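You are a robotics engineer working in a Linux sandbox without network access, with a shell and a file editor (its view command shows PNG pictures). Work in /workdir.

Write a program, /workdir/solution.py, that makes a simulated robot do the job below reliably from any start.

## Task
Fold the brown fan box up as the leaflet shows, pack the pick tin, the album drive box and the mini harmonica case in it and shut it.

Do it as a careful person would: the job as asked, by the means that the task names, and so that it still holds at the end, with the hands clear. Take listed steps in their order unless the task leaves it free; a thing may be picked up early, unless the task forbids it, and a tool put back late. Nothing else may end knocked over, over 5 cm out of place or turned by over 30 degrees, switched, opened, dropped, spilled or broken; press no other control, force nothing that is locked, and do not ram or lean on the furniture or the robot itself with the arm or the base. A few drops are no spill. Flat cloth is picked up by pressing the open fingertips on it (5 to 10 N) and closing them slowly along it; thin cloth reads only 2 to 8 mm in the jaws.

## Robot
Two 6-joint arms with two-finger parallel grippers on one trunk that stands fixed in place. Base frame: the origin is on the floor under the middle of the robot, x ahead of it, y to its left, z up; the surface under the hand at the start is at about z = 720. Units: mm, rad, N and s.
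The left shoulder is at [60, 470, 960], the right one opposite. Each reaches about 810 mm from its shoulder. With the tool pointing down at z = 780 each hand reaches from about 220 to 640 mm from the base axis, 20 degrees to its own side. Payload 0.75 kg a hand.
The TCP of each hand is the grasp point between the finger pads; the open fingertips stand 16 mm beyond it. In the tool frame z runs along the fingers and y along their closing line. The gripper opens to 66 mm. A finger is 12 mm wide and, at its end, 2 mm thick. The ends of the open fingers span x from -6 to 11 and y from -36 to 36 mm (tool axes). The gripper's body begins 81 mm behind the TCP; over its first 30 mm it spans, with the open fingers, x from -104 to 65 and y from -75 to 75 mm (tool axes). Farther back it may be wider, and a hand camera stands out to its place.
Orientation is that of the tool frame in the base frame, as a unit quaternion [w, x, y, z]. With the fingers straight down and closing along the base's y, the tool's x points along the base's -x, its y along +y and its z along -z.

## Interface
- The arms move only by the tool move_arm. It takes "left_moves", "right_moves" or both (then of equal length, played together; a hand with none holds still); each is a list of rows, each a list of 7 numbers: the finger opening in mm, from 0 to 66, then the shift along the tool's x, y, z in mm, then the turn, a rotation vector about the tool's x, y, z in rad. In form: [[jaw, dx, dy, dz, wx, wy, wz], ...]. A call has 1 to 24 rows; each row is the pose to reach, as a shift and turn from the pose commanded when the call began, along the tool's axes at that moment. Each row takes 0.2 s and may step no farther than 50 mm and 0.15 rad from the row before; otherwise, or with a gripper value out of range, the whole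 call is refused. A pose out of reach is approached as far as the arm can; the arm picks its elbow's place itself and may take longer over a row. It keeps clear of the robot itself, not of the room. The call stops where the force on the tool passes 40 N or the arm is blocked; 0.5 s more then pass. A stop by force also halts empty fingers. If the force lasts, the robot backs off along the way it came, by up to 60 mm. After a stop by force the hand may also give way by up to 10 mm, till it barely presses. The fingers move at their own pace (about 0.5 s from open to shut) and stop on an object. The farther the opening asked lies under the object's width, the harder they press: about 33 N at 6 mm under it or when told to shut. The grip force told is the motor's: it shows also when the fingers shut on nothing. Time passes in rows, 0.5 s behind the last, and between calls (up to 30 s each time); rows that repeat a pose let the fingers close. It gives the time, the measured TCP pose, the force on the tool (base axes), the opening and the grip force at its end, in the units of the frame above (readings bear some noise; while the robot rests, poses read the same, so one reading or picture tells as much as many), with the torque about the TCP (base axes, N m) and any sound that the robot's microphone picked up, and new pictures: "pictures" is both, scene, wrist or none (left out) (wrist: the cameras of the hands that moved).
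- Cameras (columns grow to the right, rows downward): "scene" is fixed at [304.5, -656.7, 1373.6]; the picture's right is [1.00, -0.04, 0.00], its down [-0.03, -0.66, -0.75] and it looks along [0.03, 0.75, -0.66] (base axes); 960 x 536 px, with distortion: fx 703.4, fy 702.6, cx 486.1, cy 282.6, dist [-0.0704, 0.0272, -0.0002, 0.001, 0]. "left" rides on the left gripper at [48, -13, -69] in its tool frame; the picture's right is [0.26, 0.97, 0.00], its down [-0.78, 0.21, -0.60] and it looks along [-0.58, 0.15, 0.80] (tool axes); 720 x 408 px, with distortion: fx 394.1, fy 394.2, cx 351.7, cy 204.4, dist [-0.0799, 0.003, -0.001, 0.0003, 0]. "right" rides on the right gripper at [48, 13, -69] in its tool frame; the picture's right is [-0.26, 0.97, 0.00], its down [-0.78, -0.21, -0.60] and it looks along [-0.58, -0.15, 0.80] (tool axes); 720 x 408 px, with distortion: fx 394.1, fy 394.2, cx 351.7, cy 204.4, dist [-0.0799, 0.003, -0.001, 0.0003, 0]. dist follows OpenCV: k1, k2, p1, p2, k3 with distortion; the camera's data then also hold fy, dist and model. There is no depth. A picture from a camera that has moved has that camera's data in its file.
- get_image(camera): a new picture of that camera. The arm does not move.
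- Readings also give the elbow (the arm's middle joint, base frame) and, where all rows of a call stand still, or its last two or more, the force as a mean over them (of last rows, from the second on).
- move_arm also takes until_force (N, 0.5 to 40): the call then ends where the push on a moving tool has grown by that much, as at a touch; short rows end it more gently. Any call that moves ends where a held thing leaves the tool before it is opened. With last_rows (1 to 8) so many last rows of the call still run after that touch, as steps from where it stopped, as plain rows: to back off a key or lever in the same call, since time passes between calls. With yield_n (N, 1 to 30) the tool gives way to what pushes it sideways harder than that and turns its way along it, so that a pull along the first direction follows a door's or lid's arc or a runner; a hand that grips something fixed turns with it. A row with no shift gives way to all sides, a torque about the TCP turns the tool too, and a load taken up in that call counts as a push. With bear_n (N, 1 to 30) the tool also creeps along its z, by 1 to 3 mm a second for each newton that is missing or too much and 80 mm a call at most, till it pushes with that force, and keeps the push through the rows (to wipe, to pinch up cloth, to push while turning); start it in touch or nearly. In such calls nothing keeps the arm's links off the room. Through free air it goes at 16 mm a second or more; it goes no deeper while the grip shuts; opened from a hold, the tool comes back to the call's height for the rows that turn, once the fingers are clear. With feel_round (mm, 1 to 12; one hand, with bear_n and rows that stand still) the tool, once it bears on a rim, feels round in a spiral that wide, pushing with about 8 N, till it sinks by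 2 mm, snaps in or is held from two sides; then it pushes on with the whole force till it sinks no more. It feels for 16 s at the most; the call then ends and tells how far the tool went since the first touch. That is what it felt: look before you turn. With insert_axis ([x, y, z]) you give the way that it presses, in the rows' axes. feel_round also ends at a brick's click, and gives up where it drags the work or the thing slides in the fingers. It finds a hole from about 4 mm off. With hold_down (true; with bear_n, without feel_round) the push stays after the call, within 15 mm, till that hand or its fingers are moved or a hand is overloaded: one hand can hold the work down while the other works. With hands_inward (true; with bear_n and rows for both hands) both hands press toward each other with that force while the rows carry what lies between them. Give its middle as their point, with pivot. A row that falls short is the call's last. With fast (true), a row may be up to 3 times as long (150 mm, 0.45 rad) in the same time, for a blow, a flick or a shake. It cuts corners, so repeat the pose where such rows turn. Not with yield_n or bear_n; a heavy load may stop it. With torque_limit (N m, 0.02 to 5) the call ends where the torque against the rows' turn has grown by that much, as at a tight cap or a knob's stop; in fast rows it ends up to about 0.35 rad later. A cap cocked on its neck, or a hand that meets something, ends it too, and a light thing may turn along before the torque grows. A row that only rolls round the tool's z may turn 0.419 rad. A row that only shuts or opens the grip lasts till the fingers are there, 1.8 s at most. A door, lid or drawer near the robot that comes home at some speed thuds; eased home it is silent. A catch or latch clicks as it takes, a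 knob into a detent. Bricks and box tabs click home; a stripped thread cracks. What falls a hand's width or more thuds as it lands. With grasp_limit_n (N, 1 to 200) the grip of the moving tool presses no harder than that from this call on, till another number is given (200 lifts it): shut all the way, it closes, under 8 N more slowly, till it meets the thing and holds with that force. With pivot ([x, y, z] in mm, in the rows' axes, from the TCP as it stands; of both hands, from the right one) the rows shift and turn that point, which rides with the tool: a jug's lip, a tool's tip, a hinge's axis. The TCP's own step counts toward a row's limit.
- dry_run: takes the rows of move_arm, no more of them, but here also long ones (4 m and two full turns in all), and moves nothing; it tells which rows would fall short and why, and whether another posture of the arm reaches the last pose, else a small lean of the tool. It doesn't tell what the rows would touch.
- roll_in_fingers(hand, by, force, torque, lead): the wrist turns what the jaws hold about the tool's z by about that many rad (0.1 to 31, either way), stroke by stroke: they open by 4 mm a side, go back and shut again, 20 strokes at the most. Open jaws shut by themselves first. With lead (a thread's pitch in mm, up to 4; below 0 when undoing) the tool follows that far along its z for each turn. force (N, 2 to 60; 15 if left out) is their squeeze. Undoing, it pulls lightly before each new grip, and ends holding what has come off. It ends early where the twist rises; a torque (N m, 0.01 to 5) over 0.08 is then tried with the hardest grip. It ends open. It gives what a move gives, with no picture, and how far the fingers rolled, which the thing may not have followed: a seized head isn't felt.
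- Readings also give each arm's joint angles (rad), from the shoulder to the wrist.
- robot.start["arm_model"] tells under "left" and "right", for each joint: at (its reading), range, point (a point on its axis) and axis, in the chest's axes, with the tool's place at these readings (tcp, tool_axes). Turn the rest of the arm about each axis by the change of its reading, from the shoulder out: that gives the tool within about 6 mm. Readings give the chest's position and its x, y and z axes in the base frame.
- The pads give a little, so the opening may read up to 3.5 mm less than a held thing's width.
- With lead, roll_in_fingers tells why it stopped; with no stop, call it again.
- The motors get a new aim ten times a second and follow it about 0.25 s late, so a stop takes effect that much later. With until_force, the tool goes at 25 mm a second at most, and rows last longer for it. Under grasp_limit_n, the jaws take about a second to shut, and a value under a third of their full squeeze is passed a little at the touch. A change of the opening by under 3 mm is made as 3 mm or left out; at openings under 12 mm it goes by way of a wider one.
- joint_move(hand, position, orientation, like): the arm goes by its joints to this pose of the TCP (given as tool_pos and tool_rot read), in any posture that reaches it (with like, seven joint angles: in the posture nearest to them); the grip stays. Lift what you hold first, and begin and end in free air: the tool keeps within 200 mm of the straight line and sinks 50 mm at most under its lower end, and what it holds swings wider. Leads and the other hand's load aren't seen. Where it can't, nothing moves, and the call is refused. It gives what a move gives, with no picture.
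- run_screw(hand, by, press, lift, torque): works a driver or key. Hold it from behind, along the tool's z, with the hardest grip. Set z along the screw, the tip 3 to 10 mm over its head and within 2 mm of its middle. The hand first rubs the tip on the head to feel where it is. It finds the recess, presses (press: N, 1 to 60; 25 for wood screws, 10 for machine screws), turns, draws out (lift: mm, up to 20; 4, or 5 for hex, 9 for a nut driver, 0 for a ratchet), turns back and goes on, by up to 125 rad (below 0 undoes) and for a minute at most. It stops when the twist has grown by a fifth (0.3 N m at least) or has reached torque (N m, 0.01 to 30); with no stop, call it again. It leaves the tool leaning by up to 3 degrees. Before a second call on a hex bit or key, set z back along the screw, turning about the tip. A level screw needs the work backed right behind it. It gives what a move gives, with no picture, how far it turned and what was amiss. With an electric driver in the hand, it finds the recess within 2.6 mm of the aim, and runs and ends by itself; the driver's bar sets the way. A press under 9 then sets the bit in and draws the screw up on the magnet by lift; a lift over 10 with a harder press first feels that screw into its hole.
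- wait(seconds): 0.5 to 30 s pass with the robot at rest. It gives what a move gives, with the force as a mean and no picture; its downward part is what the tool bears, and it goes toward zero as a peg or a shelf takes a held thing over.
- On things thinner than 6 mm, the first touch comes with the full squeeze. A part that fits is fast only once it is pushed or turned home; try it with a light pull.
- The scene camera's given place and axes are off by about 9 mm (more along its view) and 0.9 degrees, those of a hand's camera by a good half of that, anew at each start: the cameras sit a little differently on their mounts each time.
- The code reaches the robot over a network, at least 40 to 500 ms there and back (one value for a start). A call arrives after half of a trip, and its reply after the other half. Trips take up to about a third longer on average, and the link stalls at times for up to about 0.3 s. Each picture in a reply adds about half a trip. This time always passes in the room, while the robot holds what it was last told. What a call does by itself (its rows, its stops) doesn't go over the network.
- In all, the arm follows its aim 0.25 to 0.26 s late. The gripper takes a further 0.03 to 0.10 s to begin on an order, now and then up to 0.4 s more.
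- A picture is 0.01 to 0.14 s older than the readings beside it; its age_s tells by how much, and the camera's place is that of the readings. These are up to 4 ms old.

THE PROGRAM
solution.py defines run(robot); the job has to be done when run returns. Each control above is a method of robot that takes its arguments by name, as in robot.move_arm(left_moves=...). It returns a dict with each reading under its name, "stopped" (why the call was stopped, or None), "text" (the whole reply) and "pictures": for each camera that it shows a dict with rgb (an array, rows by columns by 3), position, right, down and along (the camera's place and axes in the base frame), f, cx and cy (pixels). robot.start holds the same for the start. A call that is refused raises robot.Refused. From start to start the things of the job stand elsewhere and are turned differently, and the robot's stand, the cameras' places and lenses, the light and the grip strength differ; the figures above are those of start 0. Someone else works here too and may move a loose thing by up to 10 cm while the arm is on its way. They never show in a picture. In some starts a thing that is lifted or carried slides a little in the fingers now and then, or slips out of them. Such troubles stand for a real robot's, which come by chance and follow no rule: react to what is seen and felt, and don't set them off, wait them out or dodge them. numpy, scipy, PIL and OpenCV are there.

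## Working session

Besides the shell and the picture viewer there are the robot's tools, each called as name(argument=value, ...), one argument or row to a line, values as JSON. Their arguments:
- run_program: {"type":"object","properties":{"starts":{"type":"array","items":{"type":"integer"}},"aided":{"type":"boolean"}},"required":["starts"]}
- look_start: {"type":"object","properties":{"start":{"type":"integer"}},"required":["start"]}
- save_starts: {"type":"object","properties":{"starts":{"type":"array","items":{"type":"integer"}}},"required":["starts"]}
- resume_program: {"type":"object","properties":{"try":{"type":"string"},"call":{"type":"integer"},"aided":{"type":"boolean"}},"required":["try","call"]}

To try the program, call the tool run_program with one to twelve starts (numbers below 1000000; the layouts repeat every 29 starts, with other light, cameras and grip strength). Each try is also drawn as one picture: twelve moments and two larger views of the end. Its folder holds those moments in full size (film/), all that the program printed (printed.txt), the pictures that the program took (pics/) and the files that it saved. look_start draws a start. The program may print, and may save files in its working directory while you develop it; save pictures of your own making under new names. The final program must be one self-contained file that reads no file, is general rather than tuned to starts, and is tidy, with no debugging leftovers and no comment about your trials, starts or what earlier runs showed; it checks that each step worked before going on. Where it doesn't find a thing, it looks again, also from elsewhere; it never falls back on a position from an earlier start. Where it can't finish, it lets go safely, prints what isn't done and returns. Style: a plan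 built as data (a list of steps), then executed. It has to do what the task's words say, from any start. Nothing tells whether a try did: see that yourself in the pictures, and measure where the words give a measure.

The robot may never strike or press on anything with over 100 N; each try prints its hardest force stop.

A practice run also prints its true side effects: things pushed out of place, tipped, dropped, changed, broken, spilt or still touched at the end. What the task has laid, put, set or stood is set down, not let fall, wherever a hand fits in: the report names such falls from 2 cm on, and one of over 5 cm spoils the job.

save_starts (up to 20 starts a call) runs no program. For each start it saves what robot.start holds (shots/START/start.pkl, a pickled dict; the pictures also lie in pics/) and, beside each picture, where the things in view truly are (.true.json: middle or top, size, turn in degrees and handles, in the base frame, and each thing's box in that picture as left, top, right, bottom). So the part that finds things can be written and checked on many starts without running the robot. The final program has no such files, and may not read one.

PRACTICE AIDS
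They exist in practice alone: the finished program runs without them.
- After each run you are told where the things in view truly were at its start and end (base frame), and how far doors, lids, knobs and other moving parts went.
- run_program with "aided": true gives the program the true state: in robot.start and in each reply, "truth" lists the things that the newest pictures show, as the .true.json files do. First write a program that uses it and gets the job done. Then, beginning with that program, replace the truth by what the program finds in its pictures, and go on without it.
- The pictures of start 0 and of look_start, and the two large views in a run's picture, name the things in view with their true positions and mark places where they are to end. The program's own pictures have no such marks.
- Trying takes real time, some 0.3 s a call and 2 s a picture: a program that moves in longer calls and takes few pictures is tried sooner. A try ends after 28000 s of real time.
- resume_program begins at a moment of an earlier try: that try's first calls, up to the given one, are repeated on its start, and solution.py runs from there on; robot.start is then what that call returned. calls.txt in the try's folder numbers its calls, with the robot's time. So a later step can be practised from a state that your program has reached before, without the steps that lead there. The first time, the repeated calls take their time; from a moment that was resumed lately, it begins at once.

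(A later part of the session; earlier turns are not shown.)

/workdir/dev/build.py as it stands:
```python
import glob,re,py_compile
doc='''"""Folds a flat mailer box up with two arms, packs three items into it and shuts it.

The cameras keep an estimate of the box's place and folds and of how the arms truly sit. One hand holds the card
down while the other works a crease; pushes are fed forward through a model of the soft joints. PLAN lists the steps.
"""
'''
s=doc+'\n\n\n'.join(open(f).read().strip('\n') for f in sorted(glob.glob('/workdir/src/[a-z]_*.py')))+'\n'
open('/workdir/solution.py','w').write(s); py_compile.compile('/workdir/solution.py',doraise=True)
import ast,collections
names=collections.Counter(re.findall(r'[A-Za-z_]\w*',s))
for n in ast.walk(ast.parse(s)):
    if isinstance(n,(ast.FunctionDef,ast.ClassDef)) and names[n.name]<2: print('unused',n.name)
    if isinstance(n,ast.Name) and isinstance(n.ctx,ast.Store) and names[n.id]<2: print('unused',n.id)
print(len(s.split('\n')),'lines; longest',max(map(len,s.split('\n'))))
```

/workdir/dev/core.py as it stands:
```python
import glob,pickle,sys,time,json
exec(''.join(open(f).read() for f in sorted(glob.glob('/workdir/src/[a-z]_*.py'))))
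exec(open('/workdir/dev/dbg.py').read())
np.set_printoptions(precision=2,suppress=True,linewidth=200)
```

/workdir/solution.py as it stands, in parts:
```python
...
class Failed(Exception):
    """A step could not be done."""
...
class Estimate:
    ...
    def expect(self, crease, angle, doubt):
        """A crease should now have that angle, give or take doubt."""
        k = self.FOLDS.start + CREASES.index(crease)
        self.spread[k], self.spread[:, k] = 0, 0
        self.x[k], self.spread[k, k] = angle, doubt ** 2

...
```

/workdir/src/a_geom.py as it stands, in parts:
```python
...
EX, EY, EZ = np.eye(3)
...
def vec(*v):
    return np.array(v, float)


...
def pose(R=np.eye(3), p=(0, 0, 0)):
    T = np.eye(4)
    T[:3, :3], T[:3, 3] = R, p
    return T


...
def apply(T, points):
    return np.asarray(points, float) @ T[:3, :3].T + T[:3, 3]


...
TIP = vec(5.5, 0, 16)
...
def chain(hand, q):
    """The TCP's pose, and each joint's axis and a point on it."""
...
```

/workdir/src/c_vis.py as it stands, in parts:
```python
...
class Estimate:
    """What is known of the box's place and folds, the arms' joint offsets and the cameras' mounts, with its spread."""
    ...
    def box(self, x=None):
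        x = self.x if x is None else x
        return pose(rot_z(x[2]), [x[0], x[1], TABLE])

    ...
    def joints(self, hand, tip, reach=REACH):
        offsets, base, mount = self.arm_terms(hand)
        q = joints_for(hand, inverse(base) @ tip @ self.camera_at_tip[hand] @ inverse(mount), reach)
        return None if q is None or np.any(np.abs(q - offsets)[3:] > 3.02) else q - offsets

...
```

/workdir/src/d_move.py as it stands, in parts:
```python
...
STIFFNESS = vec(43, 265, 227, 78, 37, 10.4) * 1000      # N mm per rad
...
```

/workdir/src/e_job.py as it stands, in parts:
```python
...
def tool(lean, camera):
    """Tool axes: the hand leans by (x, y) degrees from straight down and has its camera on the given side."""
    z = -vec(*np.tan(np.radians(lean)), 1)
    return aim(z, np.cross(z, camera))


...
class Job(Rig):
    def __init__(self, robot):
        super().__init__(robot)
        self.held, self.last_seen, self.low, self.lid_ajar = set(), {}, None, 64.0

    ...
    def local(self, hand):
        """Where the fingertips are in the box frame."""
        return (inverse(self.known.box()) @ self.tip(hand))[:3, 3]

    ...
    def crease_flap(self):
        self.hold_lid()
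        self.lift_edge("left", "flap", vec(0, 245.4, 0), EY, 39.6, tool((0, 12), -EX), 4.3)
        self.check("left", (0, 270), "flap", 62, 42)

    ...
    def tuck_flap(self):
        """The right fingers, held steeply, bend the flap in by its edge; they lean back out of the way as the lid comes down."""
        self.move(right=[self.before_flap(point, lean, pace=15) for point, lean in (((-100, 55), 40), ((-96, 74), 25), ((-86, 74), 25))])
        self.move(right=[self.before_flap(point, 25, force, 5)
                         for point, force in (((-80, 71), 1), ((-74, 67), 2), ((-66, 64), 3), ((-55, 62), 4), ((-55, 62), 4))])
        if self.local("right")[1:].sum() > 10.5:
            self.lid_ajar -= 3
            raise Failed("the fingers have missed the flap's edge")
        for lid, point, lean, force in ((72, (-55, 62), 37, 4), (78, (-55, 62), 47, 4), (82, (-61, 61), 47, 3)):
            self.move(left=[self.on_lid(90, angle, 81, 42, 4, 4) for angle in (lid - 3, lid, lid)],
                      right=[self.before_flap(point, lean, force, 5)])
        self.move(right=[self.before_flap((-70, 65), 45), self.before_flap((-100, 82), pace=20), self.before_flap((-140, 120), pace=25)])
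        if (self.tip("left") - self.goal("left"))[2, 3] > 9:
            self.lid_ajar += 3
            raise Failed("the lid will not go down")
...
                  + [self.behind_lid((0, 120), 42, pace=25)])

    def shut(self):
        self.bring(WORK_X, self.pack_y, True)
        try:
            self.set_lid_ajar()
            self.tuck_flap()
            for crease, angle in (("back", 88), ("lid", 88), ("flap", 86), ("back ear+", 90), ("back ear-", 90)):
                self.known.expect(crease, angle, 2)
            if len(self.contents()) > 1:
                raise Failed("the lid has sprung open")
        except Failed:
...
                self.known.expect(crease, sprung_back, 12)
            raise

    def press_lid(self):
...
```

run_program(
  starts=[1014,1015,1003,1006,96,97,98,99],
  aided=true,
)

```text
start 1014: the program ran to its end; ended at 911 s after 488 calls; force stops 0; side effects: none; picture: runs/103_start1014/film.png
truly, at the start (base frame, mm): brown fan box middle [463.0, 245.0, 722.0], turned -14.0 degrees; pick tin middle [518.0, -114.0, 732.0], turned 100.0 degrees; brown fan box inside top [464.0, 246.0, 723.0], turned -14.0 degrees; album drive box middle [446.0, -133.0, 733.0], turned 105.0 degrees; mini harmonica case middle [378.0, -150.0, 734.0], turned 109.0 degrees; brown fan box left front ear middle [333.0, 179.0, 722.0], turned to -0.0 degrees (shut 90.0, open 0.0); brown fan box front wall middle [441.0, 154.0, 722.0], turned to -0.0 degrees (shut 90.0, open 0.0); brown fan box wall top middle [434.0, 128.0, 722.0], turned to 0.0 degrees (shut 90.0, open 0.0); brown fan box inner wall middle [428.0, 101.0, 722.0], turned to 0.0 degrees (shut 90.0, open 0.0); brown fan box left side middle [356.0,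 271.0, 722.0], turned to -0.0 degrees (shut 90.0, open 0.0); brown fan box right front ear middle [548.0, 126.0, 722.0], turned to -0.0 degrees (shut 90.0, open 0.0); brown fan box right side middle [571.0, 218.0, 722.0], turned to -0.0 degrees (shut 90.0, open 0.0); merchandise tray middle [448.0, -132.0, 725.0], turned 104.0 degrees; brown fan box left back ear middle [378.0, 361.0, 721.0], turned to 0.0 degrees (shut 90.0, open 0.0); brown fan box back wall middle [485.0, 335.0, 721.0], turned to 0.0 degrees (shut 90.0, open 0.0); brown fan box right back ear middle [592.0, 308.0, 721.0], turned to 0.0 degrees (shut 90.0, open 0.0)
truly, at the end (base frame, mm): brown fan box middle [361.0, -3.0, 721.0], turned 0.0 degrees; pick tin middle [408.0, -5.0, 731.0], turned 90.0 degrees; brown fan box inside top [361.0, -1.0, 723.0], turned 0.0 degrees; album drive box middle [364.0, 2.0, 732.0], turned 95.0 degrees; mini harmonica case middle [316.0, 1.0, 733.0], turned 90.0 degrees; folded tour t-shirt middle [431.0, -341.0, 772.0], turned -90.0 degrees; folded tour t-shirt middle [427.0, -339.0, 751.0], turned -89.0 degrees; tour t-shirt middle [370.0, 563.0, 757.0], its own corners (two of the hem, then the upper outer ends) [[361.0, 478.0, 722.0], [343.0, 569.0, 722.0], [471.0, 579.0, 721.0], [295.0, 505.0, 721.0]], the middle of its top edge [439.0, 650.0, 727.0], 17% lying open; folded tour t-shirt middle [427.0, -345.0, 730.0], turned -91.0 degrees; brown fan box wall top middle [361.0, -69.0, 770.0], turned to 86.1 degrees (shut 90.0, open 0.0); merchandise tray middle [448.0, -132.0, 725.0], turned 104.0 degrees
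truly, parts that move: brown fan box left front ear turns from 90 (shut) to 0 (open) degrees: -0 at the start, -78.2 to 165.5 on the way, 89.6 at the end; brown fan box front wall turns from 90 (shut) to 0 (open) degrees: -0 at the start, -0.2 to 90.5 on the way, 89.4 at the end; brown fan box wall top turns from 90 (shut) to 0 (open) degrees: 0 at the start, -0.9 to 98.1 on the way, 86.1 at the end; brown fan box inner wall turns from 90 (shut) to 0 (open) degrees: 0 at the start, 0 to 109.4 on the way, 93 at the end; brown fan box left side turns from 90 (shut) to 0 (open) degrees: -0 at the start, -0 to 160.7 on the way, 90.4 at the end; brown fan box right front ear turns from 90 (shut) to 0 (open) degrees: -0 at the start, -78 to 160 on the way, 89.6 at the end; brown fan box right side turns from 90 (shut) to 0 (open) degrees: -0 at the start, -0 to 160.7 on the way, 90.7 at the end; brown fan box left back ear turns from 90 (shut) to 0 (open) degrees: 0 at the start, -78.2 to 160.2 on the way, 89.4 at the end
369 r [  22 -171   80] e[  69 -175    1] F[0 1 0] w0 |  min->[  19 -163   14] y109 stopped in row 6 (right hand): the held thing left the tool; the commanded pose is now 
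!! FAILED harm 369 the arm was stopped: stopped in row 6 (right hand): the held thing left the tool; the commanded pose is now the measured one
geo start KeyError('right_joint angles')
!! FAILED shut 409 the fingers have missed the flap's edge
geo start KeyError('right_joint angles')
!! FAILED shut 426 the fingers have missed the flap's edge
geo start KeyError('right_joint angles')
!! FAILED shut 452 the fingers have missed the flap's edge
geo start KeyError('right_joint angles')
== end @ 488
s-=90 fe-=91 be-=89 s+=91 fe+=89 be+=90 inner=94 top=85 front=90 w+=103 w-=103 flap=88 lid=92 back=88

start 1015: the program ran to its end; ended at 935 s after 420 calls; force stops 0; side effects: none; picture: runs/103_start1015/film.png
truly, at the start (base frame, mm): brown fan box middle [345.0, 195.0, 721.0], turned 152.0 degrees; pick tin middle [312.0, -200.0, 732.0], turned -94.0 degrees; brown fan box inside top [344.0, 193.0, 723.0], turned 152.0 degrees; album drive box middle [386.0, -200.0, 733.0], turned -90.0 degrees; mini harmonica case middle [456.0, -200.0, 734.0], turned -86.0 degrees; brown fan box back wall middle [301.0, 113.0, 721.0], turned to -0.0 degrees (shut 90.0, open 0.0); brown fan box left back ear middle [398.0, 61.0, 721.0], turned to 0.0 degrees (shut 90.0, open 0.0); merchandise tray middle [384.0, -200.0, 725.0], turned -90.0 degrees; brown fan box left side middle [443.0, 143.0, 721.0], turned to -0.0 degrees (shut 90.0, open 0.0); brown fan box lid middle [259.0, 35.0, 721.0], turned to -0.0 degrees (shut 90.0, open 0.0); brown fan box left lid wing middle [346.0, -15.0, 721.0], turned to 0.0 degrees (shut 90.0, open 0.0); brown fan box right back ear middle [204.0, 166.0, 721.0], turned to 0.0 degrees (shut 90.0, open 0.0); brown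 fan box right side middle [248.0, 247.0, 721.0], turned to 0.0 degrees (shut 90.0, open 0.0); brown fan box lid flap middle [220.0, -38.0, 721.0], turned to 0.0 degrees (shut 90.0, open 0.0); brown fan box front wall middle [389.0, 277.0, 721.0], turned to -0.0 degrees (shut 90.0, open 0.0); brown fan box right lid wing middle [170.0, 80.0, 721.0], turned to 0.0 degrees (shut 90.0, open 0.0)
truly, at the end (base frame, mm): folded tour t-shirt middle [431.0, -391.0, 772.0], turned -90.0 degrees; tour t-shirt middle [370.0, 512.0, 757.0], its own corners (two of the hem, then the upper outer ends) [[360.0, 428.0, 722.0], [343.0, 520.0, 722.0], [471.0, 529.0, 721.0], [295.0, 455.0, 721.0]], the middle of its top edge [439.0, 600.0, 727.0], 17% lying open; folded tour t-shirt middle [427.0, -389.0, 751.0], turned -89.0 degrees; folded tour t-shirt middle [427.0, -395.0, 730.0], turned -91.0 degrees; merchandise tray middle [384.0, -200.0, 725.0], turned -90.0 degrees; brown fan box wall top middle [353.0, -104.0, 770.0], turned to 84.6 degrees (shut 90.0, open 0.0); brown fan box front wall middle [353.0, -107.0, 746.0], turned to 89.4 degrees (shut 90.0, open 0.0); brown fan box inner wall middle [353.0, -100.0, 747.0], turned to 94.5 degrees (shut 90.0, open 0.0); brown fan box lid flap middle [353.0, -95.0, 744.0], turned to 84.8 degrees (shut 90.0, open 0.0)
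truly, parts that move: brown fan box back wall turns from 90 (shut) to 0 (open) degrees: -0 at the start, -1.4 to 90.5 on the way, 87.6 at the end; brown fan box left back ear turns from 90 (shut) to 0 (open) degrees: 0 at the start, -78.9 to 162.2 on the way, 89.5 at the end; brown fan box left side turns from 90 (shut) to 0 (open) degrees: -0 at the start, -0 to 161 on the way, 90.4 at the end; brown fan box lid turns from 90 (shut) to 0 (open) degrees: -0 at the start, -0.6 to 94.9 on the way, 94.9 at the end; brown fan box left lid wing turns from 90 (shut) to 0 (open) degrees: 0 at the start, -0.1 to 172 on the way, 103.2 at the end; brown fan box right back ear turns from 90 (shut) to 0 (open) degrees: 0 at the start, -78.3 to 155.1 on the way, 89.4 at the end; brown fan box right side turns from 90 (shut) to 0 (open) degrees: 0 at the start, 0 to 160.8 on the way, 90.3 at the end; brown fan box lid flap turns from 90 (shut) to 0 (open) degrees: 0 at the start, 0 to 139.2 on the way, 84.8 at the end
geo start KeyError('right_joint angles')
== end @ 420
s-=90 fe-=91 be-=89 s+=90 fe+=90 be+=90 inner=94 top=85 front=90 w+=104 w-=104 flap=85 back=87 lid=95

start 1003: the program ran to its end; ended at 850 s after 412 calls; force stops 0; side effects: none; picture: runs/103_start1003/film.png
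truly, at the start (base frame, mm): brown fan box middle [441.0, 89.0, 722.0], turned 8.0 degrees; pick tin middle [438.0, -224.0, 732.0], turned 85.0 degrees; brown fan box inside top [441.0, 90.0, 723.0], turned 8.0 degrees; album drive box middle [364.0, -223.0, 733.0], turned 89.0 degrees; mini harmonica case middle [294.0, -222.0, 734.0], turned 94.0 degrees; folded tour t-shirt middle [431.0, -441.0, 772.0], turned -90.0 degrees; folded tour t-shirt middle [427.0, -439.0, 751.0], turned -89.0 degrees; folded tour t-shirt middle [427.0, -445.0, 730.0], turned -91.0 degrees; merchandise tray middle [366.0, -223.0, 725.0], turned 89.0 degrees; brown fan box left side middle [332.0, 72.0, 722.0], turned to 0.0 degrees (shut 90.0, open 0.0); brown fan box left back ear middle [318.0, 164.0, 721.0], turned to 0.0 degrees (shut 90.0, open 0.0); brown fan box left front ear middle [346.0, -21.0, 722.0], turned to -0.0 degrees (shut 90.0, open 0.0); brown fan box back wall middle [428.0, 181.0, 722.0], turned to 0.2 degrees (shut 90.0, open 0.0); brown fan box front wall middle [455.0, -4.0, 722.0], turned to -0.0 degrees (shut 90.0, open 0.0); brown fan box wall top middle [459.0, -31.0, 722.0], turned to -0.0 degrees (shut 90.0, open 0.0); brown fan box left lid wing middle [315.0, 256.0, 722.0], turned to -0.0 degrees (shut 90.0, open 0.0)
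truly, at the end (base frame, mm): brown fan box middle [357.0, -51.0, 721.0], turned 1.0 degrees; folded tour t-shirt middle [431.0, -441.0, 772.0], turned -90.0 degrees; tour t-shirt middle [368.0, 483.0, 749.0], its own corners (two of the hem, then the upper outer ends) [[360.0, 377.0, 722.0], [350.0, 484.0, 722.0], [478.0, 487.0, 721.0], [297.0, 416.0, 721.0]], the middle of its top edge [441.0, 567.0, 725.0], 19% lying open; folded tour t-shirt middle [427.0, -439.0, 751.0], turned -89.0 degrees; folded tour t-shirt middle [427.0, -445.0, 730.0], turned -91.0 degrees; merchandise tray middle [366.0, -223.0, 725.0], turned 89.0 degrees; brown fan box wall top middle [358.0, -117.0, 770.0], turned to 86.3 degrees (shut 90.0, open 0.0); brown fan box front wall middle [358.0, -120.0, 746.0], turned to 89.4 degrees (shut 90.0, open 0.0); brown fan box inner wall middle [358.0, -113.0, 746.0], turned to 93.1 degrees (shut 90.0, open 0.0); brown fan box lid flap middle [358.0, -109.0, 751.0], turned to 87.0 degrees (shut 90.0, open 0.0)
truly, parts that move: brown fan box left side turns from 90 (shut) to 0 (open) degrees: 0 at the start, 0 to 160.8 on the way, 90.4 at the end; brown fan box left back ear turns from 90 (shut) to 0 (open) degrees: 0 at the start, -78.3 to 163 on the way, 89.4 at the end; brown fan box left front ear turns from 90 (shut) to 0 (open) degrees: -0 at the start, -78.3 to 166 on the way, 89.6 at the end; brown fan box back wall turns from 90 (shut) to 0 (open) degrees: 0.2 at the start, -0.8 to 90.5 on the way, 87.4 at the end; brown fan box front wall turns from 90 (shut) to 0 (open) degrees: -0 at the start, -0.1 to 90.5 on the way, 89.4 at the end; brown fan box wall top turns from 90 (shut) to 0 (open) degrees: -0 at the start, -0.7 to 98.9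 on the way, 86.3 at the end; brown fan box left lid wing turns from 90 (shut) to 0 (open) degrees: -0 at the start, -0 to 172 on the way, 103.1 at the end; brown fan box lid flap turns from 90 (shut) to 0 (open) degrees: 0 at the start, 0 to 130.5 on the way, 87 at the end
geo start KeyError('right_joint angles')
== end @ 412
s-=90 fe-=90 be-=89 s+=92 fe+=90 be+=90 inner=93 top=86 front=90 w+=103 w-=103 flap=88 lid=92 back=88

start 1006: the program ran to its end; ended at 830 s after 426 calls; force stops 0; side effects: none; picture: runs/103_start1006/film.png
truly, at the start (base frame, mm): brown fan box middle [317.0, 244.0, 721.0], turned -169.0 degrees; pick tin middle [305.0, -157.0, 732.0], turned -94.0 degrees; brown fan box inside top [318.0, 242.0, 723.0], turned -169.0 degrees; album drive box middle [379.0, -156.0, 733.0], turned -89.0 degrees; mini harmonica case middle [449.0, -155.0, 734.0], turned -85.0 degrees; merchandise tray middle [377.0, -156.0, 725.0], turned -89.0 degrees; brown fan box lid flap middle [366.0, -17.0, 721.0], turned to 0.0 degrees (shut 90.0, open 0.0); brown fan box left side middle [426.0, 264.0, 721.0], turned to 0.0 degrees (shut 90.0, open 0.0); brown fan box back wall middle [334.0, 152.0, 721.0], turned to -0.0 degrees (shut 90.0, open 0.0); brown fan box front wall middle [300.0, 335.0, 721.0], turned to -0.0 degrees (shut 90.0, open 0.0); brown fan box wall top middle [295.0, 362.0, 721.0], turned to -0.0 degrees (shut 90.0, open 0.0); brown fan box left back ear middle [443.0, 173.0, 721.0], turned to 0.0 degrees (shut 90.0, open 0.0); brown fan box right side middle [208.0, 223.0, 721.0], turned to 0.0 degrees (shut 90.0, open 0.0); brown fan box left front ear middle [408.0, 357.0, 721.0], turned to -0.0 degrees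 (shut 90.0, open 0.0); brown fan box inner wall middle [290.0, 389.0, 721.0], turned to 0.0 degrees (shut 90.0, open 0.0); brown fan box right back ear middle [226.0, 132.0, 721.0], turned to 0.0 degrees (shut 90.0, open 0.0)
truly, at the end (base frame, mm): brown fan box middle [354.0, -22.0, 721.0], turned 1.0 degrees; pick tin middle [395.0, -18.0, 731.0], turned -91.0 degrees; brown fan box inside top [354.0, -21.0, 723.0], turned 1.0 degrees; album drive box middle [353.0, -18.0, 732.0], turned -86.0 degrees; mini harmonica case middle [307.0, -15.0, 733.0], turned -88.0 degrees; folded tour t-shirt middle [431.0, -341.0, 772.0], turned -90.0 degrees; folded tour t-shirt middle [427.0, -339.0, 751.0], turned -89.0 degrees; tour t-shirt middle [370.0, 562.0, 757.0], its own corners (two of the hem, then the upper outer ends) [[360.0, 478.0, 722.0], [343.0, 570.0, 722.0], [471.0, 579.0, 721.0], [295.0, 505.0, 721.0]], the middle of its top edge [439.0, 650.0, 727.0], 17% lying open; folded tour t-shirt middle [427.0, -345.0, 730.0], turned -91.0 degrees; merchandise tray middle [377.0, -156.0, 725.0], turned -89.0 degrees; brown fan box wall top middle [355.0, -88.0, 770.0], turned to 85.5 degrees (shut 90.0, open 0.0)
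truly, parts that move: brown fan box lid flap turns from 90 (shut) to 0 (open) degrees: 0 at the start, 0 to 134.8 on the way, 86.6 at the end; brown fan box left side turns from 90 (shut) to 0 (open) degrees: 0 at the start, -0.1 to 160.3 on the way, 90.5 at the end; brown fan box back wall turns from 90 (shut) to 0 (open) degrees: -0 at the start, -1.1 to 90.5 on the way, 87.5 at the end; brown fan box front wall turns from 90 (shut) to 0 (open) degrees: -0 at the start, -0.1 to 90.5 on the way, 89.4 at the end; brown fan box wall top turns from 90 (shut) to 0 (open) degrees: -0 at the start, -0.8 to 98.2 on the way, 85.5 at the end; brown fan box left back ear turns from 90 (shut) to 0 (open) degrees: 0 at the start, -76.8 to 158.9 on the way, 89.4 at the end; brown fan box right side turns from 90 (shut) to 0 (open) degrees: 0 at the start, 0 to 160.7 on the way, 90.1 at the end; brown fan box left front ear turns from 90 (shut) to 0 (open) degrees: -0 at the start, -76.8 to 166 on the way, 89.6 at the end
227 r [ -4 -52  17] e[-4  0 -5] F[1 2 2] w35 | inner=40 top=98 front=90 fe-=91 stopped in row 8 (right hand): the held thing left the tool; the commanded pose is now the 
geo start KeyError('right_joint angles')
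!! FAILED shut 390 the fingers have missed the flap's edge
geo start KeyError('right_joint angles')
== end @ 426
s-=90 fe-=90 be-=90 s+=90 fe+=90 be+=90 inner=94 top=86 front=90 w+=103 w-=103 flap=87 lid=92 back=88

start 96: the program ran to its end; ended at 928 s after 420 calls; force stops 1, the hardest at 40 N; side effects: none; picture: runs/103_start96/film.png
truly, at the start (base frame, mm): brown fan box middle [274.0, 242.0, 721.0], turned -141.0 degrees; pick tin middle [371.0, -126.0, 732.0], turned -98.0 degrees; brown fan box inside top [275.0, 241.0, 723.0], turned -141.0 degrees; album drive box middle [445.0, -131.0, 733.0], turned -94.0 degrees; mini harmonica case middle [515.0, -136.0, 734.0], turned -89.0 degrees; brown fan box left back ear middle [418.0, 239.0, 721.0], turned to 0.0 degrees (shut 90.0, open 0.0); brown fan box left side middle [360.0, 311.0, 721.0], turned to 0.0 degrees (shut 90.0, open 0.0); brown fan box back wall middle [332.0, 169.0, 721.0], turned to -0.0 degrees (shut 90.0, open 0.0); brown fan box left lid wing middle [467.0, 161.0, 721.0], turned to 0.0 degrees (shut 90.0, open 0.0); brown fan box lid middle [387.0, 101.0, 721.0], turned to -0.0 degrees (shut 90.0, open 0.0); brown fan box left front ear middle [301.0, 385.0, 721.0], turned to -0.0 degrees (shut 90.0, open 0.0); brown fan box front wall middle [216.0, 315.0, 721.0], turned to -0.0 degrees (shut 90.0, open 0.0); brown fan box right back ear middle [245.0, 101.0, 721.0], turned to 0.0 degrees (shut 90.0, open 0.0); brown fan box lid flap middle [439.0, 35.0, 721.0], turned to 0.0 degrees (shut 90.0, open 0.0); brown fan box wall top middle [199.0, 337.0, 721.0], turned to -0.0 degrees (shut 90.0, open 0.0); brown fan box right side middle [187.0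, 173.0, 721.0], turned to 0.0 degrees (shut 90.0, open 0.0)
truly, at the end (base frame, mm): brown fan box middle [354.0, 2.0, 721.0], turned 1.0 degrees; brown fan box inside top [354.0, 4.0, 723.0], turned 1.0 degrees; folded tour t-shirt middle [381.0, -341.0, 772.0], turned -90.0 degrees; tour t-shirt middle [320.0, 562.0, 757.0], its own corners (two of the hem, then the upper outer ends) [[310.0, 478.0, 722.0], [293.0, 570.0, 722.0], [421.0, 579.0, 721.0], [245.0, 505.0, 721.0]], the middle of its top edge [389.0, 650.0, 727.0], 17% lying open; merchandise tray middle [444.0, -134.0, 725.0], turned -92.0 degrees
truly, parts that move: brown fan box left back ear turns from 90 (shut) to 0 (open) degrees: 0 at the start, -78.9 to 157.6 on the way, 89.4 at the end; brown fan box left side turns from 90 (shut) to 0 (open) degrees: 0 at the start, 0 to 161 on the way, 90.3 at the end; brown fan box back wall turns from 90 (shut) to 0 (open) degrees: -0 at the start, -1 to 90.5 on the way, 87.6 at the end; brown fan box left lid wing turns from 90 (shut) to 0 (open) degrees: 0 at the start, 0 to 172 on the way, 103.2 at the end; brown fan box lid turns from 90 (shut) to 0 (open) degrees: -0 at the start, -0.3 to 95 on the way, 95 at the end; brown fan box left front ear turns from 90 (shut) to 0 (open) degrees: -0 at the start, -78.9 to 163.6 on the way, 89.6 at the end; brown fan box front wall turns from 90 (shut) to 0 (open) degrees: -0 at the start, -0.1 to 90.4 on the way, 89.4 at the end; brown fan box right back ear turns from 90 (shut) to 0 (open) degrees: 0 at the start, -78.6 to 153.7 on the way, 89.5 at the end
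91 l [-106    8    3] e[-4  1 -1] F[-1  4  6] w66 |  stopped in row 6 (left hand): the force on the tool passed its limit at 40 N (the readings are from after the stop); 
!! FAILED s- 91 the arm was stopped: stopped in row 6 (left hand): the force on the tool passed its limit at 40 N (the readings are from after the stop); the commanded po
235 r [ -6 -57   6] e[-6  5 -1] F[2 4 1] w20 | inner=88 top=79 stopped in row 4 (right hand): the held thing left the tool; the commanded pose is now the measured one
geo start KeyError('right_joint angles')
== end @ 420
s-=90 fe-=90 be-=90 s+=90 fe+=89 be+=90 inner=95 top=85 front=90 w+=104 w-=104 flap=84 lid=95 back=87

start 97: the program ran to its end; ended at 760 s after 393 calls; force stops 0; side effects: none; picture: runs/103_start97/film.png
truly, at the start (base frame, mm): brown fan box middle [469.0, 55.0, 721.0], turned -17.0 degrees; pick tin middle [328.0, -306.0, 732.0], turned -91.0 degrees; brown fan box inside top [469.0, 57.0, 723.0], turned -17.0 degrees; album drive box middle [402.0, -302.0, 733.0], turned -87.0 degrees; mini harmonica case middle [472.0, -299.0, 734.0], turned -83.0 degrees; merchandise tray middle [400.0, -303.0, 725.0], turned -87.0 degrees; folded tour t-shirt middle [431.0, -491.0, 772.0], turned -90.0 degrees; folded tour t-shirt middle [427.0, -489.0, 751.0], turned -89.0 degrees; brown fan box left front ear middle [336.0, -4.0, 721.0], turned to -0.0 degrees (shut 90.0, open 0.0); brown fan box left side middle [363.0, 87.0, 721.0], turned to 0.0 degrees (shut 90.0, open 0.0); folded tour t-shirt middle [427.0, -495.0, 730.0], turned -91.0 degrees; brown fan box front wall middle [442.0, -34.0, 721.0], turned to -0.0 degrees (shut 90.0, open 0.0); brown fan box wall top middle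 [434.0, -60.0, 721.0], turned to -0.0 degrees (shut 90.0, open 0.0); brown fan box inner wall middle [427.0, -86.0, 721.0], turned to 0.0 degrees (shut 90.0, open 0.0); brown fan box left back ear middle [389.0, 176.0, 721.0], turned to 0.0 degrees (shut 90.0, open 0.0); brown fan box back wall middle [495.0, 145.0, 721.0], turned to -0.0 degrees (shut 90.0, open 0.0)
truly, at the end (base frame, mm): tour t-shirt middle [370.0, 412.0, 757.0], its own corners (two of the hem, then the upper outer ends) [[360.0, 328.0, 722.0], [343.0, 420.0, 722.0], [471.0, 429.0, 721.0], [295.0, 355.0, 721.0]], the middle of its top edge [439.0, 500.0, 727.0], 17% lying open; folded tour t-shirt middle [431.0, -491.0, 772.0], turned -90.0 degrees; folded tour t-shirt middle [427.0, -489.0, 751.0], turned -89.0 degrees; folded tour t-shirt middle [427.0, -495.0, 730.0], turned -91.0 degrees; merchandise tray middle [400.0, -303.0, 725.0], turned -87.0 degrees; brown fan box wall top middle [355.0, -139.0, 770.0], turned to 83.3 degrees (shut 90.0, open 0.0); brown fan box front wall middle [355.0, -142.0, 746.0], turned to 89.4 degrees (shut 90.0, open 0.0); brown fan box lid flap middle [355.0, -131.0, 748.0], turned to 86.3 degrees (shut 90.0, open 0.0)
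truly, parts that move: brown fan box left front ear turns from 90 (shut) to 0 (open) degrees: -0 at the start, -78.9 to 165.5 on the way, 89.6 at the end; brown fan box left side turns from 90 (shut) to 0 (open) degrees: 0 at the start, 0 to 161.2 on the way, 90 at the end; brown fan box front wall turns from 90 (shut) to 0 (open) degrees: -0 at the start, -0.1 to 90.5 on the way, 89.4 at the end; brown fan box wall top turns from 90 (shut) to 0 (open) degrees: -0 at the start, -0.1 to 98.6 on the way, 83.3 at the end; brown fan box inner wall turns from 90 (shut) to 0 (open) degrees: 0 at the start, 0 to 110.4 on the way, 95.9 at the end; brown fan box left back ear turns from 90 (shut) to 0 (open) degrees: 0 at the start, -78.9 to 163 on the way, 89.4 at the end; brown fan box back wall turns from 90 (shut) to 0 (open) degrees: -0 at the start, -0.9 to 90.5 on the way, 87.5 at the end; brown fan box right front ear turns from 90 (shut) to 0 (open) degrees: -0 at the start, -78.5 to 154.9 on the way, 89.6 at the end
213 r [ -1 -61   5] e[-1  1 -2] F[-2 -4 -1] w19 | inner=89 top=79 stopped in row 4 (right hand): the held thing left the tool; the commanded pose is now the measured one
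geo start KeyError('right_joint angles')
== end @ 393
s-=90 be-=89 fe-=90 s+=91 be+=89 fe+=89 inner=97 top=83 front=90 w+=103 w-=103 flap=86 lid=93 back=88

start 98: the program ran to its end; ended at 865 s after 447 calls; force stops 0; side effects: none; picture: runs/103_start98/film.png
truly, at the start (base frame, mm): brown fan box middle [324.0, 214.0, 721.0], turned 179.0 degrees; pick tin middle [276.0, -153.0, 732.0], turned -94.0 degrees; brown fan box inside top [324.0, 212.0, 723.0], turned 179.0 degrees; album drive box middle [350.0, -153.0, 733.0], turned -90.0 degrees; mini harmonica case middle [420.0, -153.0, 734.0], turned -86.0 degrees; folded tour t-shirt middle [381.0, -341.0, 772.0], turned -90.0 degrees; merchandise tray middle [348.0, -153.0, 725.0], turned -90.0 degrees; folded tour t-shirt middle [377.0, -339.0, 751.0], turned -89.0 degrees; brown fan box left back ear middle [433.0, 119.0, 721.0], turned to 0.0 degrees (shut 90.0, open 0.0); brown fan box left side middle [434.0, 212.0, 721.0], turned to 0.0 degrees (shut 90.0, open 0.0); brown fan box back wall middle [322.0, 120.0, 721.0], turned to -0.0 degrees (shut 90.0, open 0.0); brown fan box left lid wing middle [421.0, 28.0, 721.0], turned to 0.0 degrees (shut 90.0, open 0.0); brown fan box lid middle [321.0, 32.0, 721.0], turned to -0.0 degrees (shut 90.0, open 0.0); brown fan box left front ear middle [436.0, 307.0, 721.0], turned to -0.0 degrees (shut 90.0, open 0.0); brown fan box front wall middle [325.0, 307.0, 721.0], turned to -0.0 degrees (shut 90.0, open 0.0); brown fan box lid flap middle [320.0, -51.0, 721.0], turned to 0.0 degrees (shut 90.0, open 0.0)
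truly, at the end (base frame, mm): brown fan box middle [364.0, -29.0, 721.0], turned 1.0 degrees; pick tin middle [408.0, -25.0, 731.0], turned -89.0 degrees; brown fan box inside top [364.0, -27.0, 723.0], turned 1.0 degrees; album drive box middle [365.0, -23.0, 732.0], turned -84.0 degrees; mini harmonica case middle [319.0, -26.0, 733.0], turned -89.0 degrees; folded tour t-shirt middle [381.0, -341.0, 772.0], turned -90.0 degrees; folded tour t-shirt middle [377.0, -339.0, 751.0], turned -89.0 degrees; tour t-shirt middle [320.0, 562.0, 757.0], its own corners (two of the hem, then the upper outer ends) [[310.0, 478.0, 722.0], [293.0, 570.0, 722.0], [421.0, 579.0, 721.0], [245.0, 505.0, 721.0]], the middle of its top edge [389.0, 650.0, 727.0], 17% lying open; folded tour t-shirt middle [377.0, -345.0, 730.0], turned -91.0 degrees; merchandise tray middle [348.0, -156.0, 725.0], turned -89.0 degrees; brown fan box wall top middle [366.0, -95.0, 770.0], turned to 83.9 degrees (shut 90.0, open 0.0); brown fan box front wall middle [366.0, -98.0, 746.0], turned to 89.4 degrees (shut 90.0, open 0.0); brown fan box inner wall middle [366.0, -91.0, 747.0], turned to 95.2 degrees (shut 90.0, open 0.0)
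truly, parts that move: brown fan box left back ear turns from 90 (shut) to 0 (open) degrees: 0 at the start, -77.8 to 159.6 on the way, 89.4 at the end; brown fan box left side turns from 90 (shut) to 0 (open) degrees: 0 at the start, 0 to 160.7 on the way, 90.2 at the end; brown fan box back wall turns from 90 (shut) to 0 (open) degrees: -0 at the start, -1 to 90.5 on the way, 87.6 at the end; brown fan box left lid wing turns from 90 (shut) to 0 (open) degrees: 0 at the start, 0 to 172 on the way, 102.8 at the end; brown fan box lid turns from 90 (shut) to 0 (open) degrees: -0 at the start, -0.2 to 94.8 on the way, 94.8 at the end; brown fan box left front ear turns from 90 (shut) to 0 (open) degrees: -0 at the start, -77.9 to 162.4 on the way, 89.6 at the end; brown fan box front wall turns from 90 (shut) to 0 (open) degrees: -0 at the start, -0.1 to 90.5 on the way, 89.4 at the end; brown fan box lid flap turns from 90 (shut) to 0 (open) degrees: 0 at the start, 0 to 132.5 on the way, 84.9 at the end
247 r [ -4 -53  17] e[-4 -1 -5] F[1 3 1] w35 | inner=40 top=98 front=90 stopped in row 8 (right hand): the held thing left the tool; the commanded pose is now the measure
geo start KeyError('right_joint angles')
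!! FAILED shut 411 the fingers have missed the flap's edge
geo start KeyError('right_joint angles')
== end @ 447
s-=90 fe-=90 be-=89 s+=92 fe+=90 be+=90 inner=96 top=83 front=90 back=87 w+=103 w-=103 flap=85 lid=95

start 99: the program ran to its end; ended at 854 s after 423 calls; force stops 0; side effects: none; picture: runs/103_start99/film.png
truly, at the start (base frame, mm): brown fan box middle [422.0, 25.0, 721.0], turned -159.0 degrees; pick tin middle [321.0, -351.0, 732.0], turned -93.0 degrees; brown fan box inside top [422.0, 24.0, 723.0], turned -159.0 degrees; album drive box middle [395.0, -350.0, 733.0], turned -89.0 degrees; mini harmonica case middle [465.0, -349.0, 734.0], turned -85.0 degrees; brown fan box right side middle [318.0, -15.0, 721.0], turned to 0.0 degrees (shut 90.0, open 0.0); brown fan box right back ear middle [352.0, -101.0, 721.0], turned to 0.0 degrees (shut 90.0, open 0.0); brown fan box right front ear middle [284.0, 74.0, 721.0], turned to -0.0 degrees (shut 90.0, open 0.0); brown fan box back wall middle [455.0, -62.0, 721.0], turned to -0.0 degrees (shut 90.0, open 0.0); merchandise tray middle [393.0, -350.0, 725.0], turned -89.0 degrees; brown fan box front wall middle [388.0, 112.0, 721.0], turned to -0.0 degrees (shut 90.0, open 0.0); brown fan box wall top middle [378.0, 138.0, 721.0], turned to -0.0 degrees (shut 90.0, open 0.0); folded tour t-shirt middle [431.0, -541.0, 772.0], turned -90.0 degrees; brown fan box inner wall middle [368.0, 163.0, 721.0], turned to 0.0 degrees (shut 90.0, open 0.0); folded tour t-shirt middle [427.0, -539.0, 751.0], turned -89.0 degrees; brown fan box right lid wing middle [395.0, -183.0, 721.0], turned to 0.0 degrees (shut 90.0, open 0.0)
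truly, at the end (base frame, mm): tour t-shirt middle [370.0, 362.0, 757.0], its own corners (two of the hem, then the upper outer ends) [[360.0, 278.0, 722.0], [343.0, 370.0, 722.0], [471.0, 379.0, 721.0], [295.0, 305.0, 721.0]], the middle of its top edge [439.0, 450.0, 727.0], 17% lying open; folded tour t-shirt middle [431.0, -541.0, 772.0], turned -90.0 degrees; folded tour t-shirt middle [427.0, -539.0, 751.0], turned -89.0 degrees; merchandise tray middle [393.0, -350.0, 725.0], turned -89.0 degrees; brown fan box lid flap middle [351.0, -150.0, 749.0], turned to 86.5 degrees (shut 90.0, open 0.0); brown fan box lid middle [351.0, -85.0, 769.0], turned to 93.0 degrees (shut 90.0, open 0.0)
truly, parts that move: brown fan box right side turns from 90 (shut) to 0 (open) degrees: 0 at the start, 0 to 160.5 on the way, 91.2 at the end; brown fan box right back ear turns from 90 (shut) to 0 (open) degrees: 0 at the start, -77.4 to 157.4 on the way, 89.5 at the end; brown fan box right front ear turns from 90 (shut) to 0 (open) degrees: -0 at the start, -77.5 to 158 on the way, 89.6 at the end; brown fan box back wall turns from 90 (shut) to 0 (open) degrees: -0 at the start, -1.2 to 90.6 on the way, 87.5 at the end; brown fan box front wall turns from 90 (shut) to 0 (open) degrees: -0 at the start, -0.1 to 90.5 on the way, 89.4 at the end; brown fan box wall top turns from 90 (shut) to 0 (open) degrees: -0 at the start, -0.2 to 99.1 on the way, 85 at the end; brown fan box inner wall turns from 90 (shut) to 0 (open) degrees: 0 at the start, -0.1 to 109.8 on the way, 94.3 at the end; brown fan box right lid wing turns from 90 (shut) to 0 (open) degrees: 0 at the start, -0.1 to 172 on the way, 103.1 at the end
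geo start KeyError('right_joint angles')
== end @ 423
s-=91 be-=92 fe-=90 s+=92 be+=90 fe+=90 inner=95 top=84 front=90 w+=103 w-=103 flap=86 lid=92 back=88
```

```bash
cd /workdir && cp keep/solution_101.py solution.py; for s in 1014 1015 1003 1006 96 97 98 99; do d=runs/103_start$s; echo "=== $s  crease: $(sed -n '/^== flap/,/^== back/p' $d/full.txt | grep -o "flap=[-0-9±()]*" | tr '\n' ' ') later: $(sed -n '/^== back/,/^== shut/p' $d/full.txt | grep -o " flap=[-0-9]* " | tr '\n' ' ')"; sed -n '/^== shut/,$p' $d/full.txt | awk '/geo TUCK/{f=1} /FAILED/{f=0;print substr($0,1,40)} /geo start/{f=0} f&&/^geo/{print}' | sed 's/^geo //; s/ FL .*//; s/\.//g; s/  */ /g; s/\[ /[/g' | head -$([ $s = 1014 ] && echo 22 || ([ $s = 1006 -o $s = 98 ] && echo 12 || echo 8)); done
```

```text
=== 1014  crease: flap=50 flap=21 flap=97 flap=140 flap=71  later: 
TUCK 407 box-4 back 90 tot 154 flap 70 edge [-75 78] R [-74 35] L [-1 82] eL -50
r 408 box-5 back 90 tot 154 flap 70 edge [-75 79] R [-87 73] L [-2 83] eL -40
r 409 box-6 back 90 tot 153 flap 117 edge [-46 67] R [-51 62] L [-2 83] eL -40
!! FAILED shut 409 the fingers have miss
TUCK 424 box-5 back 90 tot 150 flap 71 edge [-73 87] R [-75 36] L [1 86] eL -50
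r 425 box-6 back 90 tot 150 flap 71 edge [-72 88] R [-85 74] L [-0 86] eL -40
r 426 box-7 back 90 tot 149 flap 117 edge [-44 75] R [-50 61] L [-1 87] eL -30
!! FAILED shut 426 the fingers have miss
TUCK 450 box-5 back 90 tot 146 flap 71 edge [-70 97] R [-75 38] L [2 90] eL -30
r 451 box-5 back 90 tot 146 flap 71 edge [-69 98] R [-88 73] L [2 92] eL -20
r 452 box-8 back 90 tot 142 flap 112 edge [-43 90] R [-50 63] L [0 96] eL 20
!! FAILED shut 452 the fingers have miss
TUCK 467 box-4 back 90 tot 144 flap 56 edge [-72 112] R [-74 36] L [4 94] eL -30
r 468 box-4 back 90 tot 143 flap 56 edge [-72 113] R [-86 73] L [3 94] eL -30
r 469 box-8 back 90 tot 138 flap 105 edge [-45 99] R [-52 61] L [2 99] eL 20
lr 470 box-15 back 88 tot 156 flap 125 edge [-40 63] R [-53 58] L [-8 79] eL 20
lr 471 box-15 back 90 tot 161 flap 133 edge [-36 54] R [-54 56] L [-10 72] eL 30
lr 472 box-15 back 89 tot 167 flap 127 edge [-39 41] R [-60 53] L [-11 66] eL 20
r 473 box-15 back 88 tot 172 flap 93 edge [-60 28] R [-139 120] L [-9 61] eL -30
l 474 box-15 back 87 tot 179 flap 88 edge [-59 11] R [-139 120] L [0 119] eL -10
=== 1015  crease: flap=45 flap=19 flap=99 flap=139 flap=72  later: 
TUCK 399 box-7 back 90 tot 153 flap 71 edge [-74 80] R [-73 37] L [-0 82] eL -50
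r 400 box-8 back 90 tot 152 flap 71 edge [-74 81] R [-86 73] L [-1 83] eL -40
r 401 box-8 back 90 tot 152 flap 118 edge [-45 69] R [-51 61] L [-2 83] eL -40
lr 402 box-11 back 90 tot 159 flap 126 edge [-41 56] R [-50 58] L [-8 76] eL -10
lr 403 box-11 back 90 tot 165 flap 130 edge [-39 46] R [-51 57] L [-10 70] eL 00
lr 404 box-11 back 90 tot 171 flap 121 edge [-43 33] R [-58 56] L [-11 64] eL -00
r 405 box-11 back 89 tot 174 flap 94 edge [-60 22] R [-141 120] L [-10 60] eL -40
l 406 box-11 back 87 tot 180 flap 87 edge [-59 10] R [-142 120] L [-2 118] eL -20
=== 1003  crease: flap=52 flap=26 flap=99 flap=128 flap=66  later: 
TUCK 391 box1 back 90 tot 154 flap 65 edge [-77 81] R [-73 36] L [-1 83] eL -40
r 392 box-0 back 90 tot 153 flap 65 edge [-77 82] R [-87 71] L [-2 84] eL -30
r 393 box-1 back 90 tot 153 flap 114 edge [-48 68] R [-52 60] L [-2 83] eL -40
lr 394 box-2 back 90 tot 160 flap 124 edge [-42 54] R [-51 59] L [-7 75] eL -20
lr 395 box-3 back 90 tot 165 flap 130 edge [-38 47] R [-52 57] L [-10 71] eL 10
lr 396 box-4 back 90 tot 169 flap 124 edge [-42 37] R [-59 56] L [-11 65] eL 00
r 397 box-3 back 88 tot 174 flap 93 edge [-60 24] R [-140 121] L [-10 60] eL -40
l 398 box-4 back 87 tot 179 flap 88 edge [-59 11] R [-141 120] L [-0 120] eL -00
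=== 1006  crease: flap=46 flap=19 flap=101 flap=135 flap=69  later: 
TUCK 388 box-4 back 90 tot 155 flap 68 edge [-77 77] R [-73 37] L [-3 82] eL -50
r 389 box-5 back 90 tot 155 flap 68 edge [-77 77] R [-86 74] L [-4 83] eL -40
r 390 box-5 back 90 tot 154 flap 118 edge [-46 65] R [-50 62] L [-4 83] eL -40
!! FAILED shut 390 the fingers have miss
TUCK 405 box-6 back 90 tot 150 flap 69 edge [-73 89] R [-76 36] L [1 85] eL -50
r 406 box-7 back 90 tot 150 flap 69 edge [-73 89] R [-87 72] L [0 86] eL -40
r 407 box-8 back 90 tot 149 flap 114 edge [-46 75] R [-52 60] L [-0 87] eL -40
lr 408 box-10 back 90 tot 159 flap 126 edge [-41 58] R [-51 59] L [-8 77] eL -10
lr 409 box-10 back 90 tot 164 flap 131 edge [-38 49] R [-53 57] L [-10 71] eL 10
lr 410 box-10 back 90 tot 170 flap 122 edge [-42 34] R [-61 55] L [-10 64] eL -00
r 411 box-10 back 88 tot 174 flap 93 edge [-60 22] R [-138 122] L [-10 59] eL -50
l 412 box-10 back 87 tot 180 flap 87 edge [-59 10] R [-139 121] L [1 120] eL 00
=== 96  crease: flap=49 flap=22 flap=100 flap=139 flap=72  later: 
TUCK 399 box-4 back 90 tot 154 flap 71 edge [-75 78] R [-73 36] L [-1 84] eL -30
r 400 box-5 back 90 tot 153 flap 71 edge [-74 79] R [-87 72] L [-2 83] eL -40
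r 401 box-6 back 90 tot 153 flap 115 edge [-47 68] R [-52 61] L [-2 83] eL -40
lr 402 box-8 back 90 tot 160 flap 125 edge [-42 54] R [-52 59] L [-7 76] eL -20
lr 403 box-8 back 90 tot 165 flap 130 edge [-39 46] R [-52 57] L [-11 71] eL 10
lr 404 box-8 back 90 tot 170 flap 125 edge [-41 35] R [-59 55] L [-12 65] eL 00
r 405 box-8 back 89 tot 174 flap 94 edge [-60 23] R [-140 119] L [-11 61] eL -40
l 406 box-8 back 87 tot 180 flap 87 edge [-59 10] R [-141 119] L [-1 120] eL -00
=== 97  crease: flap=42 flap=19 flap=104 flap=128 flap=66  later: 
TUCK 372 box-5 back 90 tot 155 flap 65 edge [-78 79] R [-72 37] L [-2 82] eL -50
r 373 box-5 back 90 tot 154 flap 65 edge [-78 79] R [-87 72] L [-2 83] eL -40
r 374 box-6 back 90 tot 154 flap 114 edge [-49 65] R [-51 60] L [-3 83] eL -40
lr 375 box-9 back 90 tot 160 flap 123 edge [-43 54] R [-51 60] L [-8 77] eL -10
lr 376 box-9 back 90 tot 165 flap 129 edge [-39 47] R [-52 57] L [-11 71] eL 10
lr 377 box-10 back 90 tot 169 flap 121 edge [-44 36] R [-59 55] L [-12 65] eL 10
r 378 box-10 back 88 tot 174 flap 93 edge [-60 24] R [-141 121] L [-11 60] eL -50
l 379 box-10 back 88 tot 181 flap 86 edge [-59 7] R [-142 121] L [-1 118] eL -20
=== 98  crease: flap=49 flap=20 flap=99 flap=132 flap=68  later: 
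TUCK 409 box-2 back 90 tot 154 flap 67 edge [-76 80] R [-73 37] L [-3 83] eL -40
r 410 box-3 back 90 tot 154 flap 67 edge [-76 80] R [-88 74] L [-3 84] eL -30
r 411 box-3 back 90 tot 153 flap 118 edge [-45 67] R [-49 62] L [-3 84] eL -30
!! FAILED shut 411 the fingers have miss
TUCK 426 box-4 back 90 tot 150 flap 68 edge [-74 90] R [-75 35] L [1 86] eL -50
r 427 box-4 back 90 tot 150 flap 68 edge [-74 90] R [-86 74] L [0 86] eL -40
r 428 box-5 back 90 tot 149 flap 117 edge [-44 76] R [-50 60] L [-0 87] eL -40
lr 429 box-6 back 90 tot 159 flap 126 edge [-41 56] R [-50 59] L [-6 75] eL -20
lr 430 box-6 back 90 tot 165 flap 130 edge [-39 46] R [-52 59] L [-9 69] eL -10
lr 431 box-6 back 90 tot 170 flap 125 edge [-41 35] R [-60 57] L [-10 64] eL -00
r 432 box-6 back 89 tot 174 flap 94 edge [-60 24] R [-139 120] L [-10 61] eL -40
l 433 box-6 back 87 tot 178 flap 89 edge [-59 15] R [-140 120] L [-0 119] eL -10
=== 99  crease: flap=42 flap=25 flap=106 flap=135 flap=70  later: 
TUCK 402 box-6 back 91 tot 153 flap 69 edge [-76 80] R [-73 36] L [-2 83] eL -40
r 403 box-7 back 90 tot 153 flap 69 edge [-75 81] R [-86 72] L [-3 85] eL -20
r 404 box-8 back 90 tot 152 flap 114 edge [-47 69] R [-52 61] L [-3 84] eL -30
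lr 405 box-9 back 90 tot 160 flap 123 edge [-42 55] R [-50 60] L [-6 76] eL -10
lr 406 box-9 back 91 tot 166 flap 130 edge [-38 45] R [-51 58] L [-9 69] eL -10
lr 407 box-9 back 90 tot 171 flap 116 edge [-46 32] R [-59 55] L [-10 63] eL -10
r 408 box-8 back 89 tot 174 flap 93 edge [-60 22] R [-140 121] L [-9 58] eL -60
l 409 box-9 back 88 tot 179 flap 88 edge [-59 11] R [-140 121] L [2 119] eL -10
```

```bash
cd /workdir/dev && python - <<'E'
from core import *
K=Estimate()
for by in (-110,-60,0,50):
    K.x[:3]=350,by,0
    tip=K.box()@pose(tool((0,-25),-EX),(0,-55,62)); q=K.joints('right',tip); T,ax,pt=chain('right',q)
    J=np.cross(ax,apply(T,TIP)-pt); d=J.T@(J@vec(0,4,0)/STIFFNESS)
    print(by,d,'sum',7+d[1]+d[2])
E
cd /workdir; grep -h -B3 "FAILED shut.*missed" runs/0[89]*/full.txt | grep -E "^[0-9]+ r " | cut -c1-110 | tail -8
```

```text
-110 [-6.36  9.67  1.97] sum 18.634131713448884
-60 [-7.02 10.11  2.4 ] sum 19.51033843089609
0 [-8.12 10.82  3.01] sum 20.821858306048345
50 [-9.36 11.42  3.53] sum 21.947817267883863
```

```bash
cd /workdir && python - <<'E'
p='src/e_job.py'; s=open(p).read()
def rep(a,b):
    global s
    assert s.count(a)==1,a
    s=s.replace(a,b)
rep('''        if self.local("right")[1:].sum() > 10.5:
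            self.lid_ajar -= 3
            raise Failed("the fingers have missed the flap's edge")
''','')
rep('''            self.lid_ajar += 3
            raise Failed("the lid will not go down")''','''            raise Failed("the lid will not go down")''')
rep('''                self.known.expect(crease, sprung_back, 12)
''','''                self.known.expect(crease, sprung_back, 12)
            self.lid_ajar = min(self.lid_ajar + 3, 68)
''')
rep('set(), {}, None, 64.0','set(), {}, None, 63.0')
rep('"flap", 62, 42)','"flap", 68, 48)')
open(p,'w').write(s)
E
python dev/build.py && diff keep/solution_101.py solution.py; cp solution.py keep/solution_104.py; cp -r src keep/src_104; python -c "import solution"
```

```text
unused run
1707 lines; longest 153
855c855
<         self.held, self.last_seen, self.low, self.lid_ajar = set(), {}, None, 64.0
---
>         self.held, self.last_seen, self.low, self.lid_ajar = set(), {}, None, 63.0
1233a1234,1235
>         radius = width - 16
>         self.work(hand, [arc(a, 0, spring * 1.2, -2, radius) for a in range(100, 141 if press else 131, 10)])
1235,1236d1236
<             radius = width - 16
<             self.work(hand, [arc(a, 0, spring * 1.2, -2, radius) for a in range(100, 141, 10)])
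1436c1436
<         self.check("left", (0, 270), "flap", 45, 33)
---
>         self.check("left", (0, 270), "flap", 68, 48)
1603,1608c1603,1606
<         if self.local("right")[1:].sum() > 10.5:
<             self.lid_ajar -= 3
<             raise Failed("the fingers have missed the flap's edge")
<         for angles, lean in (((69, 72, 72), 37), ((75, 78, 78), 47)):
<             self.move(left=[self.on_lid(90, lid, 81, 42, 4, 4) for lid in angles], right=[self.before_flap((-55, 62), lean, 4, 5)])
<         self.move(right=[self.before_flap((-65, 64), 45), self.before_flap((-100, 82), pace=20), self.before_flap((-140, 120), pace=25)])
---
>         for lid, point, lean, force in ((72, (-55, 62), 37, 4), (78, (-55, 62), 47, 4), (82, (-61, 61), 47, 3)):
>             self.move(left=[self.on_lid(90, angle, 81, 42, 4, 4) for angle in (lid - 3, lid, lid)],
>                       right=[self.before_flap(point, lean, force, 5)])
>         self.move(right=[self.before_flap((-70, 65), 45), self.before_flap((-100, 82), pace=20), self.before_flap((-140, 120), pace=25)])
1610d1607
<             self.lid_ajar += 3
1612c1609
<         self.move(left=[self.on_lid(90, lid, 81, 42, force, 4) for lid, force in ((81, 3), (85, 2), (85, 2), (85, 0))]
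---
>         self.move(left=[self.on_lid(90, lid, 81, 42, force, 4) for lid, force in ((85, 3), (88, 3), (88, 3), (88, 0))]
1625c1622
<             for crease, sprung_back in (("back", 48), ("lid", 38), ("flap", 52)):
---
>             for crease, sprung_back in (("back", 48), ("lid", 38), ("flap", 64)):
1626a1624
>             self.lid_ajar = min(self.lid_ajar + 3, 68)
1629a1628,1629
>         if self.known.angle("back") + self.known.angle("lid") < 150:
>             self.shut()
```

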